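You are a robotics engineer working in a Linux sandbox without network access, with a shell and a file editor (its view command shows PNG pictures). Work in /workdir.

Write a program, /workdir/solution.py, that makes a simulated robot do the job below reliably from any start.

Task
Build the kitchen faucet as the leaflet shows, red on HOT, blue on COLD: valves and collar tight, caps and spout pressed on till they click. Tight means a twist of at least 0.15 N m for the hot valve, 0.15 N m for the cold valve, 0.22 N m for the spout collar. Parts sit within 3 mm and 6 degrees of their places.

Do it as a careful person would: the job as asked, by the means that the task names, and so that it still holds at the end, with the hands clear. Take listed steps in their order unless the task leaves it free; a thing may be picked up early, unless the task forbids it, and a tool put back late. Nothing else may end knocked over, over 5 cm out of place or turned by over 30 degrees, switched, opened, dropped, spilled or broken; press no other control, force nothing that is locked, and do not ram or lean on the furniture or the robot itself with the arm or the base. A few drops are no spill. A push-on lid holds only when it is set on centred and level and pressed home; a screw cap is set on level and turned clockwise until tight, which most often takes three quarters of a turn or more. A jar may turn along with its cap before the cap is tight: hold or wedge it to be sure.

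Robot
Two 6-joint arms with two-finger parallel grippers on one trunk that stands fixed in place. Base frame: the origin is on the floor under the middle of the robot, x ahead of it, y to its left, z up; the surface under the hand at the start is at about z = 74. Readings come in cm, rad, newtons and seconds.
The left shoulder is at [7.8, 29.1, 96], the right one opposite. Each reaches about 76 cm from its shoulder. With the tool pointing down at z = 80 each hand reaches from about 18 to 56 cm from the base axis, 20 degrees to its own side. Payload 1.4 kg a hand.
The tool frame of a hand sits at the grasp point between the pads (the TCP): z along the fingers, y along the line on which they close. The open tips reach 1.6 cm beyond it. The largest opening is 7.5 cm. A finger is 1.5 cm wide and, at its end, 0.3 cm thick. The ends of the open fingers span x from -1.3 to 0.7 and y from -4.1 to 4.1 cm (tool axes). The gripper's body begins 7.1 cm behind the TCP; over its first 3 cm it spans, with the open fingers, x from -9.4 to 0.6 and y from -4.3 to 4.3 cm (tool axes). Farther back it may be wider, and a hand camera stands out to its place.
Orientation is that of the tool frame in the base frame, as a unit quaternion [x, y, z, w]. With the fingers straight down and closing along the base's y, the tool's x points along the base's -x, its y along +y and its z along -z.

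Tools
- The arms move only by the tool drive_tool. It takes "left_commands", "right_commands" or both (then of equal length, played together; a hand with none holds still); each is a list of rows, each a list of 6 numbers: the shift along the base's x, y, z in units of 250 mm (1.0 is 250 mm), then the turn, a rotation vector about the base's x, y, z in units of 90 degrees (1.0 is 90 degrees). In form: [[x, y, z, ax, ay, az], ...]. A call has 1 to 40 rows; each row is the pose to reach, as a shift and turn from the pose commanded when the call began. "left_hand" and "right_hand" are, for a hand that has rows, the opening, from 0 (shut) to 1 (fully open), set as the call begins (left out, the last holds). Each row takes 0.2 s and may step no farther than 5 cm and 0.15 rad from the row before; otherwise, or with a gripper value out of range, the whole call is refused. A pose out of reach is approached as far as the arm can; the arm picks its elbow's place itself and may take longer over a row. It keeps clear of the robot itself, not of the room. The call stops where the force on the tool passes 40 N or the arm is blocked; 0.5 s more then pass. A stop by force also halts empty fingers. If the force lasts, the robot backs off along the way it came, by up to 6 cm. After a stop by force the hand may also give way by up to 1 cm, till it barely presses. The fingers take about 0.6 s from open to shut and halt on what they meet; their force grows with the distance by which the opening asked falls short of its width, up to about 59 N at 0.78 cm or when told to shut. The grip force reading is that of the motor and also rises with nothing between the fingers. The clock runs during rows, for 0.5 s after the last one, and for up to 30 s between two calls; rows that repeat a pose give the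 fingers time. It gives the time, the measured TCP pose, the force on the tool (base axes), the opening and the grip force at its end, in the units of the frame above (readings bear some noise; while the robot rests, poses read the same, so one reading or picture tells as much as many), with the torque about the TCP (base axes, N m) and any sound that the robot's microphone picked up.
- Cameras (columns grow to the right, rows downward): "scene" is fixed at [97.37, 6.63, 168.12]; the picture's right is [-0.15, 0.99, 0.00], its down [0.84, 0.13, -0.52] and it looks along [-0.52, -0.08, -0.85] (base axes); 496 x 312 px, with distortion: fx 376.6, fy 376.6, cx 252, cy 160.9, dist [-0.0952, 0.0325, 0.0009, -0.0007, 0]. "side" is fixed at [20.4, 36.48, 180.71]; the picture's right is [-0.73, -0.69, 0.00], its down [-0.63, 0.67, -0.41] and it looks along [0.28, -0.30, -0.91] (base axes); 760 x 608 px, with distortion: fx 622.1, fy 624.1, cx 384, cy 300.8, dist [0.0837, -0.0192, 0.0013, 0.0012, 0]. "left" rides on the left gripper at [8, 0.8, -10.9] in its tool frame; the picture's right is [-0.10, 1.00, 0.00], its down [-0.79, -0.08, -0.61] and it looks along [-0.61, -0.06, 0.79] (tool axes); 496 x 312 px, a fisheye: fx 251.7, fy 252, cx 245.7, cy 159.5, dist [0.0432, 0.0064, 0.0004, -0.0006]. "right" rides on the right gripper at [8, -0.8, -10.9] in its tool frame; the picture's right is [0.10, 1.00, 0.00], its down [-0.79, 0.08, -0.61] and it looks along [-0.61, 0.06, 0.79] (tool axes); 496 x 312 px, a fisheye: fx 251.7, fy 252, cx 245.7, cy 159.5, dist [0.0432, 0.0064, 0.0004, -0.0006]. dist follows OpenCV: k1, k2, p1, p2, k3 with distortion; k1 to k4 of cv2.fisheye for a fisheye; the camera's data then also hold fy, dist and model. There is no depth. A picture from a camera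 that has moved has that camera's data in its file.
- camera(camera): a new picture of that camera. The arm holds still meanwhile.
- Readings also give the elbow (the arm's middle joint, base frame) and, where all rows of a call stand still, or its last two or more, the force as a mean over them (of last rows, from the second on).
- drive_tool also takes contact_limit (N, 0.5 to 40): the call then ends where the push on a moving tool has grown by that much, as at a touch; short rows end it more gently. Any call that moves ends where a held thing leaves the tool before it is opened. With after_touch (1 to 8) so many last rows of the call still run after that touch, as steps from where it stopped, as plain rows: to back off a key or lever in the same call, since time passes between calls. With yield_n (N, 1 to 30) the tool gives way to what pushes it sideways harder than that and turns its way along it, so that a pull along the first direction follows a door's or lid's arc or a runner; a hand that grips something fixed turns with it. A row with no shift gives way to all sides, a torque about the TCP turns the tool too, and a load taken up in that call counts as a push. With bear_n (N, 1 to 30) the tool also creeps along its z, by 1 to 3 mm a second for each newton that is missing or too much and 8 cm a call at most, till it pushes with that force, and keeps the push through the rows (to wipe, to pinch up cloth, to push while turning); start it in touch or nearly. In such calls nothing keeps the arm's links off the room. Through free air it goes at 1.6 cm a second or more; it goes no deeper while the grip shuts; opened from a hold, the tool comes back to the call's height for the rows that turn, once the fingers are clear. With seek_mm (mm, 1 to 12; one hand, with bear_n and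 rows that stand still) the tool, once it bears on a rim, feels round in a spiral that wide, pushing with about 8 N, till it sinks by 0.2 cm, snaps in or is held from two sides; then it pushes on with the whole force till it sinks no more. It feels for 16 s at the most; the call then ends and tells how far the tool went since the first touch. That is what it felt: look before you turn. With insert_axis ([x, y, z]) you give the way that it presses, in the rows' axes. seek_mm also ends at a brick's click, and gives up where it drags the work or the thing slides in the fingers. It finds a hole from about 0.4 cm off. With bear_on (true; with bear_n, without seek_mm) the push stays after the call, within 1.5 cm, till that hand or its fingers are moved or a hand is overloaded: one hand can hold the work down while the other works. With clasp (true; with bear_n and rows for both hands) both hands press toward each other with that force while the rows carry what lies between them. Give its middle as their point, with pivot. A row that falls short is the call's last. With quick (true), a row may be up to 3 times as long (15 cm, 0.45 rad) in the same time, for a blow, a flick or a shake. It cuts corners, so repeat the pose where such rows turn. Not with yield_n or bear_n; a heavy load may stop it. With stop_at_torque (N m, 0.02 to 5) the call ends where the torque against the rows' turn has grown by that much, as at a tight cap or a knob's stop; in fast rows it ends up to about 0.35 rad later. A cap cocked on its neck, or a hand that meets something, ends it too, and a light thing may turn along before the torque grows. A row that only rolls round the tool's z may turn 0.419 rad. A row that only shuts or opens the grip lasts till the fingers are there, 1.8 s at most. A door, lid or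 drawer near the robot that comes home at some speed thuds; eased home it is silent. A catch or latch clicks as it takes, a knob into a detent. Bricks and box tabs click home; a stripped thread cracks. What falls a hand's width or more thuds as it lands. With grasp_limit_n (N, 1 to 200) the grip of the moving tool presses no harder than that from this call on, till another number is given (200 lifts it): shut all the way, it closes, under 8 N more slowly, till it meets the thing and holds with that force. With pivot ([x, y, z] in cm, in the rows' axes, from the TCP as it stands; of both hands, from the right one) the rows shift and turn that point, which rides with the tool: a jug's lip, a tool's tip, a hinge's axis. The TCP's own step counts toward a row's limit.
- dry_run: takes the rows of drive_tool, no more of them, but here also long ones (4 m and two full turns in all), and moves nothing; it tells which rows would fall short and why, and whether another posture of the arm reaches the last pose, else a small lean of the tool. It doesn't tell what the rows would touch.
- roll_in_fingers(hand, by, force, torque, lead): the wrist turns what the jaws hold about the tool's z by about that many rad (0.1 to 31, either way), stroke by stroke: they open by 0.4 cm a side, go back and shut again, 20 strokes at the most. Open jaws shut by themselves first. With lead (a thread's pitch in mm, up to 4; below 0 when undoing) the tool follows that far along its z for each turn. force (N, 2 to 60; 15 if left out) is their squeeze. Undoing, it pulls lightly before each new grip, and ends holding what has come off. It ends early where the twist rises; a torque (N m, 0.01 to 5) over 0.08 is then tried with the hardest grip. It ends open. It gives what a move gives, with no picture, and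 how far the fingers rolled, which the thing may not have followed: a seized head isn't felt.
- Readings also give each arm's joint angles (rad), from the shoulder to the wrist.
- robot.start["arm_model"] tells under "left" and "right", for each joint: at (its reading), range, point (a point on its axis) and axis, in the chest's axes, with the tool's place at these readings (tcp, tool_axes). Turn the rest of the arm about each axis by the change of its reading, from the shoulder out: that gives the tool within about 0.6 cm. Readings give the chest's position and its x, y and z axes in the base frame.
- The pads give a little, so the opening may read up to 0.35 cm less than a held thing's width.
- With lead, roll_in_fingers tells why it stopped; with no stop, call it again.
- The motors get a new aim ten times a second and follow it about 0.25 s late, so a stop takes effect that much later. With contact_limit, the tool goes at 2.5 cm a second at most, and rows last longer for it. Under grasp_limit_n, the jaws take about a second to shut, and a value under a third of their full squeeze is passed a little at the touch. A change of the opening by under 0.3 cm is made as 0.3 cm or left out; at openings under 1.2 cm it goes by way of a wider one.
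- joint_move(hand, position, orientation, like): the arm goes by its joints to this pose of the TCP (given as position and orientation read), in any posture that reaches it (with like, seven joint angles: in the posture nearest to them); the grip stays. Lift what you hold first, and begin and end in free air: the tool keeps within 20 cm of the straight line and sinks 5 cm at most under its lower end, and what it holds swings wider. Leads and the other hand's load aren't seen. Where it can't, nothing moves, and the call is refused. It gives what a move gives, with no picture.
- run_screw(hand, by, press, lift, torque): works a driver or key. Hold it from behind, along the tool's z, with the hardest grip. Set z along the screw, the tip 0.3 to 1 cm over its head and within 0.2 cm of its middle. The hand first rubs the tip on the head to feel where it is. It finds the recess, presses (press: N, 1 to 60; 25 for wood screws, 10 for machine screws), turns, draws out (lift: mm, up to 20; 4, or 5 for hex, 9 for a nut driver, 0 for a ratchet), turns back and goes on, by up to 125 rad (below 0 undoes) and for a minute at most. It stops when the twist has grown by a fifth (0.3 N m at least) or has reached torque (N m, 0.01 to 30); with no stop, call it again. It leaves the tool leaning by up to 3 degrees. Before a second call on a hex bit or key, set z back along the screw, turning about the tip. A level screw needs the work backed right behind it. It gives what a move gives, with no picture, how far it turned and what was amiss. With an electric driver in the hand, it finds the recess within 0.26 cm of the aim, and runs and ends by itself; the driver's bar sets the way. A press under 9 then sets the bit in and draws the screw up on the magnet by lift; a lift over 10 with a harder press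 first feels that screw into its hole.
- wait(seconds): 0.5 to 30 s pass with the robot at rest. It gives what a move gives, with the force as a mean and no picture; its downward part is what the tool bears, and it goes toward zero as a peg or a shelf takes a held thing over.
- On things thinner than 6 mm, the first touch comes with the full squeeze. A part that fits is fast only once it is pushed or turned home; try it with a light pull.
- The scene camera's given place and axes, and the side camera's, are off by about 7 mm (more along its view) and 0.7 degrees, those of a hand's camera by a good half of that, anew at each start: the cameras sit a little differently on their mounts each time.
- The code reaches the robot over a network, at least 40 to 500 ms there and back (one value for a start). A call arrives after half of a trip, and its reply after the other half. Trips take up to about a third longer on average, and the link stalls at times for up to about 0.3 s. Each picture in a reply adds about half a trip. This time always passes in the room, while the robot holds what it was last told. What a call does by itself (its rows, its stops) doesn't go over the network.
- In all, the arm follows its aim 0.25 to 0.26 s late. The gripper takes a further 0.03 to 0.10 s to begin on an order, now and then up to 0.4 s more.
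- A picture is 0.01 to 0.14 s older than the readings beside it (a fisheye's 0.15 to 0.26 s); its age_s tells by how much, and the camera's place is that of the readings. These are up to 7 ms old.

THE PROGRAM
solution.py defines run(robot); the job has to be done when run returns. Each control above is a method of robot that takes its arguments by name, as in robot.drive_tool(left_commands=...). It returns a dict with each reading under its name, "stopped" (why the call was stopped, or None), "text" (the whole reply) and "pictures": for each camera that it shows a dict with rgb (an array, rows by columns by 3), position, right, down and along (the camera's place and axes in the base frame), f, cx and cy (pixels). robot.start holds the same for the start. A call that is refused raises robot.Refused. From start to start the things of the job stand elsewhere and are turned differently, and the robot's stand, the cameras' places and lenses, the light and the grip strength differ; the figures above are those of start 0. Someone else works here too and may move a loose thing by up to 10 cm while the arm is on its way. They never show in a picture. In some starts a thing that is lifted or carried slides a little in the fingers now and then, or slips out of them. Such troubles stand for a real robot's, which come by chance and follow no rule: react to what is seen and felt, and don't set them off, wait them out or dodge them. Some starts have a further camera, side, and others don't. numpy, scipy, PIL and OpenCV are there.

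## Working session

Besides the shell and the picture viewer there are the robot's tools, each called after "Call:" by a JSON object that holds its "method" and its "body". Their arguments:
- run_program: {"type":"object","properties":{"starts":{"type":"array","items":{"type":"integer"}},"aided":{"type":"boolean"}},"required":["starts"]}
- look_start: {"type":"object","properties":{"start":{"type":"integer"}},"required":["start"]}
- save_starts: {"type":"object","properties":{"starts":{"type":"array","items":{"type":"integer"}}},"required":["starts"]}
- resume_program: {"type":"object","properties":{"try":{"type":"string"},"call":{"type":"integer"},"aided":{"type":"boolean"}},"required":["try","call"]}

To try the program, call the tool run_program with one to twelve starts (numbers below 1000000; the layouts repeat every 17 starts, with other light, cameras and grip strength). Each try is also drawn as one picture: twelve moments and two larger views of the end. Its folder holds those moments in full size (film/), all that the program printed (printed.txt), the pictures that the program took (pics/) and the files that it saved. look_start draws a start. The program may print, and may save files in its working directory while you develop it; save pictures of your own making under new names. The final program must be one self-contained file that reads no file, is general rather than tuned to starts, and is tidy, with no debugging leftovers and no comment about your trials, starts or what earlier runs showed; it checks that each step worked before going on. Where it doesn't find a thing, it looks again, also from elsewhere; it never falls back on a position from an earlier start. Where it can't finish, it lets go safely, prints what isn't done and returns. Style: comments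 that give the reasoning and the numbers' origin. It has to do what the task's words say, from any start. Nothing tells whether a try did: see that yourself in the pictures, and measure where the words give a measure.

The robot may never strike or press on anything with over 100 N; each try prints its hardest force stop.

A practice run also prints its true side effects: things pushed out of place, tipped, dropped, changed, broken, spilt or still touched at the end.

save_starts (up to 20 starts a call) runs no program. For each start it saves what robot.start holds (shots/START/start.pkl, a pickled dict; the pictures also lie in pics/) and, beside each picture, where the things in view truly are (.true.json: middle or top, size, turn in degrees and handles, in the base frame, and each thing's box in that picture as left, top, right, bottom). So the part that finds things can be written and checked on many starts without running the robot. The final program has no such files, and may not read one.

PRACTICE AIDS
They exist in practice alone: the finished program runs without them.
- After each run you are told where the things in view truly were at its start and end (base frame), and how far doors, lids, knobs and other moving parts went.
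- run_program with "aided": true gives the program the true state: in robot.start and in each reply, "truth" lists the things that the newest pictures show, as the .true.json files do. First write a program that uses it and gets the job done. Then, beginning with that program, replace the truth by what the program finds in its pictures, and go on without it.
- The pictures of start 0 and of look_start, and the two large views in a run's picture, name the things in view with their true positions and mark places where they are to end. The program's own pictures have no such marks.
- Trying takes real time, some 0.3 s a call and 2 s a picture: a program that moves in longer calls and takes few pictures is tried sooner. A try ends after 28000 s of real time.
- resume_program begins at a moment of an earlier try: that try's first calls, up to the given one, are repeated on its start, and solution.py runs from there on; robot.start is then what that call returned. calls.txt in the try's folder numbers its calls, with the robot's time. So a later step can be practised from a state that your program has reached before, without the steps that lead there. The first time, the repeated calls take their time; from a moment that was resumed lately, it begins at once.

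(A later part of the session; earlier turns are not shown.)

```bash
cd /workdir; wc -l src/*.py dev/h.py dv.py; ls runs | tail -20
```

```text
   154 src/10_geo.py
   149 src/20_arm.py
   148 src/30_plan.py
    95 src/40_see.py
   371 src/45_fit.py
    83 src/50_faucet.py
   102 src/55_parts.py
   202 src/60_scene.py
   196 src/65_grips.py
   212 src/70_crew.py
   123 src/75_hands.py
   256 src/80_fit_in.py
   154 src/85_job.py
   116 dev/h.py
   118 dv.py
  2479 total
018_start10
018_start11
018_start2
018_start3
018_start4
018_start5
018_start6
018_start7
018_start8
018_start9
019_start3
019_start4
020_start3
020_start4
021_start3
022_start3
023_start1
023_start2
023_start3
023_start4
```

```bash
cd /workdir; cat src/80_fit_in.py
```

```text
# ------------------------------------------------------------------ the leaflet's steps

class Step:
    """One step of the leaflet. The heights are those of the part's foot: where it first can meet
    what it goes onto, below which it is surely on, where it is let go, and where it ends. side
    is 1 for HOT, -1 for COLD. A part that clicks takes a push (N); one that screws, a twist (N m)."""

    def __init__(self, kind, side, entry, inside, release, seated, push=0.0, twist=0.0):
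        self.kind, self.side, self.push, self.twist = kind, side, push, twist
        self.entry, self.inside, self.release, self.seated = entry, inside, release, seated
        self.name = {1: "hot ", 0: "", -1: "cold "}[side] + kind.name.split()[-1]
        # The handles have to stand square and the spout to face the front; the others may have any turn.
        self.period = kind.period if kind in (HANDLE, SPOUT) else 0.0


STEPS = (
    # The fingers can't open inside of the seat, so the washer falls its last 6 mm.
    [Step(WASHER, side, SEAT_TOP, 79.85, 79.4, 78.8) for side in (1, -1)]
    # A valve goes over the washer's stem, and its thread then draws it in by 5 mm.
    + [Step(kind, side, 81.6, 80.6, 80.0, 79.5, twist=0.15) for kind, side in ((HOT_VALVE, 1), (COLD_VALVE, -1))]
    + [Step(SHROUD, side, 81.9, 79.1, DECK_TOP, DECK_TOP) for side in (1, -1)]
    + [Step(HANDLE, side, 86.2, 84.1, 83.6, 83.6) for side in (1, -1)]
    + [Step(kind, side, 86.2, 86.1, 85.25, 85.25, push=20) for kind, side in ((HOT_CAP, 1), (COLD_CAP, -1))]
    # Squeezed, the seal doesn't pass over the post; it is let go on its top and combed down.
    + [Step(SEAL, 0, POST_TOP, 81.0, 80.35, DECK_TOP), Step(COLLAR, 0, POST_TOP, 79.9, 79.4, 78.9, twist=0.22),
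       Step(SPOUT, 0, 83.7, 83.0, 81.5, 81.5, push=28)])


def turned_like(goal, pose, period):
    """The goal, turned about its axis by whole periods (by any angle if that is 0) to be most like pose."""
    relative = inverse(goal) @ pose
    angle = math.atan2(relative[1, 0] - relative[0, 1], relative[0, 0] + relative[1, 1])
    return goal @ spin(Z, angle - (wrap(angle, period) if period else 0.0))


def next_try(misses):
    """Where to try a part next, off the measured middle of its place: the likeliest spot that no miss rules out."""
    spots = np.array([(x, y, 0) for x in np.arange(-10, 11) for y in np.arange(-10, 11)]) * 0.05
    odds = np.exp(-0.5 * (spots ** 2).sum(1) / 0.17 ** 2)
    for miss in misses:
        odds *= 1 - 0.9 * np.exp(-0.5 * ((spots - miss) ** 2).sum(1) / 0.1 ** 2)
    return spots[odds.argmax()]


class Fitter(Hands):
    """Puts held parts into their places, and screws them tight."""

    def goal(self, step, height):
        return self.scene.front() @ shift(0, step.side * SEAT_Y, height)

    def approach_height(self, step):
        """From this height of its foot on, a part is well clear of what stands in its place."""
        tops = [solid.pose[2, 3] + solid.half[2] for solid in solids_of(self.scene.built)
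                if over([solid], place_of(self.goal(step, 0))[None])[0]]
        return max(tops + [step.entry]) + 2.3

    def over_goal(self, arm, step, height):
        """The tool pose that has the held part in line with its place, its foot at this height."""
        return turned_like(self.goal(step, height), arm.holding().pose, step.period) @ inverse(arm.held.pose)

    def sideways(self, arm, step):
        """How far the held part's foot is off the axis of its place."""
        return (place_of(arm.holding().pose) - place_of(self.goal(step, 0))) * [1, 1, 0]

    # -------------------------------------------------------------- measuring at the faucet

    def anchored(self, arm, step, others):
        """A picture whose place is taken from the faucet in it, which is surer than the arm's readings."""
        picture = self.look(arm)
        fit = Fit(self.scene.whole(), picture, shift(*place_of(self.goal(step, step.entry))), spread_of(0.25, 0.01), others)
        if fit.support > 0.3 and fit.count > 40:
            picture.put(self.scene.faucet.pose @ inverse(fit.pose) @ picture.pose, 0.03)
        return picture

    def post_watcher(self, arm, step, unlike=()):
        """Bring the other hand to where it sees the place of the arm's part from the side, if it can.

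        A part swings about the line on which the fingers close, so it shows best along that."""
        watcher, put = self.other(arm), self.over_goal(arm, step, step.release)
        points = carry(self.goal(step, step.entry), [(x, y, z) for x in (-0.7, 0.7) for y in (-0.7, 0.7) for z in (0.1, 1.2)])
        azimuth = wrap(heading(put[:, 1]) - heading(points[0] - arm_base(watcher.side)), math.pi)
        hands = [arm.pose, put, raised(backed(put, HANDLING[step.kind].clear_way(inverse(arm.held.pose))), 0.6)]
        pose, cost = self.viewpoint_for(watcher, points, 1.0, 21.0, azimuth, unlike,
                                        hiding=[Fingers(arm.width, self.over_goal(arm, step, step.entry + 0.6))],
                                        solids=[solid for hand in hands for solid in arm_solids(arm.side, hand)])
        if cost < 12:
            with contextlib.suppress(Setback):
                self.go(watcher, pose, opening=FULL_OPENING)

    def measure(self, arm, step, may_have_slid=False, twice=False):
        """See where the held part is: from its own hand and from the other, which may take two views."""
        held = Thing(SQUEEZED_SEAL if step.kind is SEAL else step.kind, arm.holding().pose)
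        fingers = Fingers(arm.width, arm.pose)
        pictures = [self.anchored(arm, step, [held]), self.anchored(self.other(arm), step, [held, fingers])]
        if twice:
            self.post_watcher(arm, step, pictures[1:])
            pictures.append(self.anchored(self.other(arm), step, [held, fingers]))
        # The fingers fix it along their y; across that it may have slid or swung.
        pivot, others = arm.pose @ shift(*PAD), [self.scene.whole(), fingers]
        seen = held.located(pictures, spread_of((0.2, 0.15, 0.2), (0.012, 0.025, 0.02)), others, pivot)
        if may_have_slid:
            slid = held.located(pictures, spread_of((0.5, 0.15, 0.5), (0.03, 0.2, 0.1)), others, pivot)
            seen = slid if slid.support > 1.12 * seen.support else seen
        if seen.support < 0.35 * step.kind.usual:
            raise Setback(f"the {step.kind.name} can't be made out in the hand")
        arm.held = Thing(step.kind, inverse(arm.pose) @ seen.pose)
        return distance(place_of(seen.pose), place_of(held.pose)) + 3 * angle_between(seen.pose, turned_like(held.pose, seen.pose, step.period))

    # -------------------------------------------------------------- putting in

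    def line_up(self, arm, step, twice):
        """Bring the held part to just over its place, measuring till that changes nothing much."""
        self.measure(arm, step, may_have_slid=True, twice=twice)
        for _ in range(3):
            self.insist(arm.drive([self.over_goal(arm, step, height) for height in (arm.holding().pose[2, 3], step.entry + 0.6)], step=0.8))
            if self.measure(arm, step, twice=twice) < 0.25:
                break

    def insert(self, arm, step, put):
        """Lower the held part into its place, press it home if it has to click, and let go."""
        self.go(arm, raised(put, self.approach_height(step) - step.release))
        self.post_watcher(arm, step)
        misses = []
        while len(misses) < 12:
            if len(misses) % 3 == 0:
                self.line_up(arm, step, twice=bool(misses) or step.kind is SPOUT)
            aim, clicks, entered = next_try(misses), self.rig.clicks, []
            arm.settle(shift(*aim) @ self.over_goal(arm, step, step.entry + 0.6))

            def steer():     # once it has entered, the part is guided by what it goes onto
                if arm.holding().pose[2, 3] < step.entry - 0.1:
                    return np.zeros(3)
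                entered.append(self.sideways(arm, step))
                return aim - entered[-1]

            def clicked():
                return self.rig.clicks > clicks

            depth = arm.holding().pose[2, 3] - step.release + 0.5 * (step.kind not in (WASHER, SEAL))
            if step.kind is WASHER:
                depth = min(depth, carry(arm.pose, hand_shape(arm.side, arm.width)[0][:, :3])[:, 2].min() - SEAT_TOP - 0.3)
            self.sink(arm, depth, 4.0, steer, clicked)
            if step.push and arm.holding().pose[2, 3] < step.inside:
                self.sink(arm, 2.0, step.push, done=clicked)
            if clicked() if step.push else arm.holding().pose[2, 3] < step.inside:
                return
            misses.append(entered[-1] if entered else aim)
            self.relax(arm)
            self.insist(arm.nudge((step.entry + 0.7 - arm.holding().pose[2, 3]) * UP, step=0.5))
        self.insist(arm.nudge((self.approach_height(step) - step.entry) * UP, step=1.0))
        raise Setback(f"the {step.name} doesn't go in")

    def comb(self, arm, step, tips):
        """Push the seal down its post with the fingertips on either side of that; tips is the
        point between them. Tells whether they got down to the height of the seated seal."""
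        def height():
            return carry(arm.pose, tips)[2]

        above = shift(*(place_of(self.goal(step, POST_TOP + 1.0)) - carry(arm.pose, tips))) @ arm.pose
        arm.hold_still(1, opening=2.3)
        if self.approach(arm, above):
            self.sink(arm, height() - DECK_TOP - 0.3, 4.0, lambda: (place_of(above) - place_of(arm.pose)) * [1, 1, 0])
            self.relax(arm)
        down = height() < DECK_TOP + 1.0
        self.insist(arm.nudge((POST_TOP + 1.0 - height()) * UP, step=1.0))
        self.withdraw(arm, 3.0)
        return down

    def check(self, arm, step, height, guesses):
        """The part as both hands' cameras show it at or near its place, and whether it sits there
        with its foot at this height."""
        goal = Thing(step.kind, turned_like(self.goal(step, height), guesses[0], step.period))
        fingers = Fingers(arm.width, arm.pose)
        pictures = [self.anchored(arm, step, [goal]), self.anchored(self.other(arm), step, [goal, fingers])]
        others = [self.scene.whole(), fingers]
        seated = goal.located(pictures, spread_of(0.1, 0.03), others)
        astray = max((Thing(step.kind, guess).located(pictures, spread_of(0.4, 0.15), others) for guess in guesses),
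                     key=lambda part: part.support)
        seen = astray if astray.support > 1.2 * seated.support else seated
        seen.rating = seen.support / step.kind.usual
        # The task allows 3 mm and 6 degrees.
        askew = angle_between(seen.pose, turned_like(goal.pose, seen.pose, step.period))
        return seen, seen.rating > 0.45 and distance(seen.middle, goal.middle) < 0.35 and askew < (0.1 if step.period else 0.2)

    # -------------------------------------------------------------- screwing

    def strokes(self, centre, opening):
        """The arm, the tool's tilt, and the first azimuth and the sweep of the longest stroke that is clear."""
        best = (-np.inf,)
        azimuths, tilts = np.radians(np.arange(-180, 181, 10)), np.arange(0.1, 0.95, 0.08)
        for arm in self.arms:
            tools = centre @ pointing(azimuths[None], tilts[:, None] + 0 * azimuths) @ shift(*-PAD)
            costs = (strain(arm, tools, opening, self.solids(arm, other_parked=True))
                     + strain(arm, raised(tools, -0.4), opening, []) + strain(arm, raised(tools, 7), opening, []))
            for (k, tilt), sixths in itertools.product(enumerate(tilts), (1, 2, 3)):
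                worst = np.lib.stride_tricks.sliding_window_view(costs[k], 6 * sixths + 1).max(1)
                worth = 0.6 * sixths - worst.min() - 3 * (tilt - 0.26) ** 2
                if worth > best[0]:
                    best = worth, arm, tilt, azimuths[worst.argmin() + 6 * sixths], sixths * math.pi / 3
        if best[0] < -10:
            raise Setback("there is no room for the hand to turn")
        return best[1:]

    def screw(self, step, part):
        """Turn the part clockwise, stroke by stroke, till it takes well over the twist that is asked."""
        height, width = (81.8, 2.9) if step.kind is not COLLAR else (82.4, 3.3)
        centre, opening = self.goal(step, height), width + 1.5
        arm, tilt, first, sweep = self.strokes(centre, opening)

        def tools(start, end, press=0.0):
            azimuths = np.linspace(start, end, 2 + int(abs(end - start) / 0.11))[1:]
            return raised(centre, -press) @ pointing(azimuths, tilt) @ shift(*-PAD)

        def azimuth():
            return first + wrap(heading((inverse(centre) @ arm.pose)[:, 1]) - math.pi / 2 - first + sweep / 2) - sweep / 2

        self.park(self.other(arm))
        start = tools(first, first)[-1]
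        self.go(arm, raised(start, 7.0), opening=opening)
        turned, idle, tight = 0.0, [], False
        there = self.approach(arm, start)
        while there and not tight and turned < 5 * 2 * math.pi:        # three turns are usual
            arm.hold_still(1, opening=0.0)
            there = width - 0.7 < arm.width < width + 0.4
            for _ in range(12 * there):
                # The thread only takes under a light push, which the soft joints give for 3.5 mm.
                if arm.drive(tools(azimuth(), first - sweep, 0.35), stop_at_torque=0.35):
                    idle.append(arm.reading("ft_torque")[2])
                    break
                tight = self.holds_twist(arm, centre, np.median(idle or [0.1]) + step.twist + 0.2)
                if tight or azimuth() < first - sweep + 0.05:
                    break
            turned += first - azimuth()
            part.pose = self.goal(step, step.seated if tight else step.release) @ spin(Z, azimuth() + math.pi / 2)
            self.relax(arm)
            arm.hold_still(1, opening=opening)
            if there and not tight:
                self.insist(arm.drive(tools(azimuth(), first), turn=0.14))
                arm.settle(start, 0.12)
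        self.insist(arm.nudge(7.0 * UP))
        if not tight:
            raise Setback(f"the {step.name} doesn't get tight")

    def holds_twist(self, arm, centre, twist):
        """Turn on by small steps; tells whether the twist then rises to this and stays."""
        twists = []
        for _ in range(8):
            self.insist(arm.drive(centre @ spin(Z, -0.04) @ inverse(centre) @ arm.to_true(arm.aim), rest=3))
            twists.append(arm.reading("ft_torque")[2])
            if len(twists) > 1 and min(twists[-2:]) > twist:
                return True
            if len(twists) > 2 and twists[-1] < twists[-3] + 0.1 and twists[-1] < twist:
                break
        return False
```

```bash
cd /workdir; cat src/85_job.py src/75_hands.py
```

```text
# ------------------------------------------------------------------ the job

class Defeat(Exception):
    """The job can't be finished."""


class Job(Fitter):
    """Builds the faucet step by step, and takes a step up anew where it goes wrong."""

    def __init__(self, robot):
        super().__init__(robot)
        self.left = list(STEPS)      # the steps that aren't done yet

    def next_move(self, part, step, for_later=False):
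        """The move that brings this loose part nearer to its place."""
        everything = self.scene.loose
        self.scene.loose = [other for other in everything if other is not part]
        solids = {arm: self.solids(arm, other_parked=True) for arm in self.arms}
        spots = free_spots(self.scene, self.things())
        self.scene.loose = everything
        return Planner(part.shape, self.scene, solids, self.shunned).plan(
            part.pose, self.goal(step, step.release), self.approach_height(step) - step.release, spots, for_later)

    def candidates(self, step):
        """The loose parts for this step, the one farthest to its side first."""
        parts = [part for part in self.scene.loose if part.shape is step.kind]
        return sorted(parts, key=lambda part: -step.side * carry(inverse(self.scene.front()), part.middle)[1])

    def fetch(self, step, for_later=False):
        """Pick up a part for this step; returns the move that it is taken for."""
        for away in (30.0, 24.0, 20.0):
            if not self.candidates(step):
                self.search([], away=away)
        if not self.candidates(step):
            raise Defeat(f"no {step.kind.name} was found")
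        part = self.candidates(step)[0]
        move = self.next_move(part, step, for_later)
        arm = move.arm or min(self.arms, key=lambda arm: distance(arm_base(arm.side), part.middle))
        for _ in range(2):       # an arm finds its way best by its own camera
            part, pictures = self.inspect(part, arm)
            move = self.next_move(part, step, for_later)
            if move.arm in (arm, None):
                break
            arm = move.arm
        if move.cost > 30:
            raise Setback(f"the {step.kind.name} is out of reach")
        self.park(self.other(move.arm))
        self.take(move, part, [picture for picture in pictures if picture.arm is move.arm])
        return move

    def bring_forward(self, step):
        """Move this step's part now if it will be hard to get at once the faucet has grown beside it."""
        scene, earlier = self.scene, STEPS[:STEPS.index(step)]
        parts = self.candidates(step)
        if not parts or not over(scene.on_faucet([block(shift(8.0), 20, 25, 0, 1)]), parts[0].middle[None])[0]:
            return
        self.scene = copy.copy(scene)
        self.scene.built = [Thing(each.kind, self.goal(each, each.seated)) for each in earlier]
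        self.scene.loose = [part for part in scene.loose if part.shape in [each.kind for each in STEPS[len(earlier):]]]
        later = self.next_move(parts[0], step).cost
        self.scene = scene
        if later > 8 and self.next_move(parts[0], step, for_later=True).cost < later - 2:
            move = self.fetch(step, for_later=True)
            self.set_down(move.arm, move.put, move.rest)

    def put_in(self, step):
        for _ in range(4):
            move = self.fetch(step)
            if move.rest is None:
                break
            self.set_down(move.arm, move.put, move.rest)
        else:
            raise Setback(f"the {step.name} couldn't be brought into a good grip")
        arm, opening = move.arm, move.grip.opening
        self.insert(arm, step, move.put)
        part, held = arm.holding(), arm.held.pose
        self.relax(arm)
        self.scene.lost.append(part)      # until it is seen to sit well
        if step.kind is SEAL:
            self.let_go(arm, opening, 0.5)
            felt = any(self.comb(arm, step, [0.13, held[1, 3], TIP]) for _ in range(2))
        else:
            self.let_go(arm, opening, HANDLING[step.kind].clear_way(inverse(held)))
            felt = True
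        height = step.release if step.twist else step.seated
        seen, sits = self.check(arm, step, height, [part.pose, raised(part.pose, step.entry - part.pose[2, 3])])
        if sits and felt:
            self.scene.lost.remove(part)
            self.scene.built.append(Thing(step.kind, turned_like(self.goal(step, height), seen.pose, step.period)))
            return
        if seen.rating > 0.6:
            self.scene.lost.remove(part)
            self.scene.loose.append(seen)
        raise Setback(f"the {step.name} doesn't sit well")

    def do(self, step):
        if len(self.scene.built) == STEPS.index(step):
            self.put_in(step)
        if step.twist:
            self.screw(step, self.scene.built[-1])
        self.left.remove(step)

    def recover(self):
        """Empty the hands, and look round the places where parts were lost."""
        for arm in self.arms:
            if arm.held is not None:
                if arm.slipped or arm.width < 0.25:
                    self.scene.lost.append(arm.holding())
                    arm.held, arm.slipped = None, False
                    arm.nudge(3.0 * UP, step=1.0)
                else:
                    self.lay_aside(arm)
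        for part in list(self.scene.lost):
            if part in self.scene.lost:
                self.search([], near=part.middle, reach=10.0 + part.shape.size)

    def persist(self, action, *arguments, tries=7):
        for k in range(tries):
            try:
                if k:
                    self.recover()
                return action(*arguments)
            except Setback as setback:
                print(f"Setback: {setback}")
        raise Defeat("it went wrong too often")

    def build(self):
        for step in STEPS:
            self.persist(self.bring_forward, step)
        for step in STEPS:
            self.persist(self.do, step)

    def stand_down(self):
        """Put away what is held, and take the hands clear."""
        for arm in sorted(self.arms, key=lambda arm: arm.held is None):
            with contextlib.suppress(Setback):
                if arm.held is not None:
                    self.lay_aside(arm)
        for arm in self.arms[::-1] + self.arms:      # one may be in the other's way
            with contextlib.suppress(Setback):
                self.park(arm)


def run(robot):
    job = Job(robot)
    try:
        job.persist(job.survey, tries=2)
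        job.build()
    except Defeat as defeat:
        print(f"Giving up: {defeat}")
    job.stand_down()
    print("Not done: " + ", ".join(step.name for step in job.left) if job.left else "The faucet is built.")


# ------------------------------------------------------------------ taking and putting

class Hands(Crew):
    """Takes parts, sets them down and feels for what they meet."""

    def __init__(self, robot):
        super().__init__(robot)
        self.shunned = []        # tool poses at which a part couldn't be taken

    def approach(self, arm, goal):
        """Move gently to the goal; tells whether the hand got there without meeting anything."""
        for _ in range(5):       # friction can feign a touch, so go on while there is headway
            before = place_of(arm.pose)
            if arm.drive(goal, step=1.0, contact_limit=8) or distance(before, place_of(arm.pose)) < 0.15:
                break
        if distance(place_of(arm.pose), place_of(goal)) < 0.8 and arm.settle(goal, 0.1):
            return True
        self.relax(arm)
        return False

    def sink(self, arm, depth, push, steer=lambda: np.zeros(3), done=lambda: False):
        """Lower the hand in steps of 2 mm by depth, or till it stalls and pushes with that force.

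        steer() gives the sideways error to take out on the way."""
        heights, free = [arm.pose[2, 3]], []
        for _ in range(int(depth / 0.2 + push) + 8):
            left = depth - (heights[0] - heights[-1])
            stalled = len(heights) > 2 and heights[-3] - heights[-1] < 0.2
            if left < 0.05 or done() or (stalled and arm.reading("force")[2] - np.median(free) > push):
                break
            self.insist(arm.nudge(0.6 * steer() - np.clip(left, 0.12, 0.2) * UP, rest=1))
            heights.append(arm.pose[2, 3])
            # While the hand keeps up with its steps, the force that is read is only the joints' friction.
            if len(free) < 2 or heights[-2] - heights[-1] > 0.12 and len(free) < 4:
                free.append(arm.reading("force")[2])

    def relax(self, arm):
        """Take the push off: the soft joints would spring as the fingers open."""
        self.insist(arm.drive(arm.pose))

    def take(self, move, part, pictures):
        """Pick the loose part up. The pictures are close ones of the same arm."""
        arm, grip, kind = move.arm, move.grip, part.shape
        back = HANDLING[kind].clear_way(inverse(part.pose) @ move.pick)
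        self.go(arm, backed(move.pick, back), opening=grip.opening)

        # A last look shows whether it is still there, and from where it counts most.
        last = self.look(arm)
        seen = self.scene.rested(part.located(pictures[-2:] + [last], spread_of(0.25, (0.02, 0.02, 0.06)), self.scene.hiding()))
        if any(fit.picture is last and fit.count > 25 and fit.support < 0.4 * kind.usual for fit in seen.fits):
            self.shunned.append(move.pick)
            raise Setback(f"the {kind.name} doesn't show where it should")
        tool = seen.pose @ inverse(part.pose) @ move.pick
        flat = np.ptp(carry(seen.pose, kind.body)[:, 2]) < 0.9
        if not self.approach(arm, raised(tool, 0.4 * flat)):
            self.shunned.append(move.pick)
            self.withdraw(arm, back)
            raise Setback(f"the fingers met something on their way to the {kind.name}")
        if flat:     # a flat thing is only caught with the fingertips right on the ground
            self.sink(arm, 1.2, 2.5, steer=lambda: (place_of(tool) - place_of(arm.pose)) * [1, 1, 0])
            self.relax(arm)
        arm.hold_still(6, opening=SEAL_HOLD if kind is SEAL else 0.0)
        if not grip.width - 0.75 < arm.width < grip.width + 0.35:
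            self.shunned.append(move.pick)
            self.let_go(arm, grip.opening, back)
            raise Setback(f"the fingers didn't catch the {kind.name}")
        self.scene.loose.remove(part)
        arm.held = Thing(kind, centred(inverse(arm.pose) @ seen.pose, grip))
        if not kind.period:      # a round part is taken to lie with its y along the hand's
            arm.held.pose = arm.held.pose @ spin(Z, heading(arm.held.pose[1]) - math.pi / 2)
        self.insist(arm.nudge((3.0 + 1.0 * (kind is SPOUT)) * UP, step=1.0))

    def withdraw(self, arm, way):
        """Draw the fingers back along their length, and a little upward."""
        self.insist(arm.drive(raised(backed(arm.pose, way), 0.6), step=1.5))

    def let_go(self, arm, opening, way):
        self.relax(arm)
        arm.hold_still(2, opening=opening)
        arm.held = None
        if arm.width < opening - 0.6:      # they have run into something, and would wedge against it
            arm.hold_still(1, opening=max(arm.width - 0.3, 0.0))
        self.withdraw(arm, way)

    def set_down(self, arm, put, rest=None):
        """Leave the held part on the table, with the tool at about this pose, to be taken anew.

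        Unless it is known in which rest it will end, it is looked for afterwards."""
        kind, opening = arm.held.shape, min(arm.width + 2.0, FULL_OPENING)
        lowest = carry(put @ arm.held.pose, kind.body)[:, 2].min() - 0.05
        above = raised(put, TABLE + 0.9 - lowest)
        self.go(arm, raised(above, 2.5))
        self.approach(arm, above)
        self.sink(arm, 2.0, 3.0)
        part, way = arm.holding(), HANDLING[kind].clear_way(inverse(arm.held.pose))
        if rest is not None:
            part.pose = shift(*(part.middle - carry(rest, kind.middle))[:2]) @ rest
        self.relax(arm)
        (self.scene.lost if rest is None else self.scene.loose).append(part)
        self.let_go(arm, opening, way)

    def lay_aside(self, arm):
        """Set the held part down on a free spot, turned about the vertical only."""
        part, puts = arm.holding(), []
        lowest = carry(part.pose, part.shape.body)[:, 2].min()
        tips = carry(arm.pose, hand_shape(arm.side, arm.width + 2.0)[0][:, :3])[:, 2].min()
        for spot, yaw in itertools.product(free_spots(self.scene, self.things()), np.radians(np.arange(-180, 180, 20))):
            puts.append(shift(*spot) @ spin(Z, yaw) @ shift(*-part.middle[:2], -min(lowest, tips - 0.2)) @ arm.pose)
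        puts = np.array(puts)
        self.park(self.other(arm))
        costs = strain(arm, np.array([puts, raised(puts, 3.5), backed(puts, 5.0)]), FULL_OPENING, self.solids(arm)).sum(0)
        costs += 0.03 * np.linalg.norm(place_of(puts) - place_of(arm.pose), axis=1) + 0.2 * angle_between(puts, arm.pose)
        self.set_down(arm, puts[costs.argmin()])


def centred(pose, grip):
    """A part's pose in the tool frame once the shutting fingers have centred it and, if it lay askew, squared it."""
    pad = carry(pose, place_of(grip.place))
    axis = pose[:3, 2] if abs(pose[1, 2]) < 0.7 else pose[:3, 2] * np.sign(pose[1, 2])
    square = unit(axis * ([1, 0, 1] if abs(pose[1, 2]) < 0.7 else [0, 1, 0]))
    return frame(pad * [1, 0, 1], np.cross(axis, square)) @ shift(*-pad) @ pose
```

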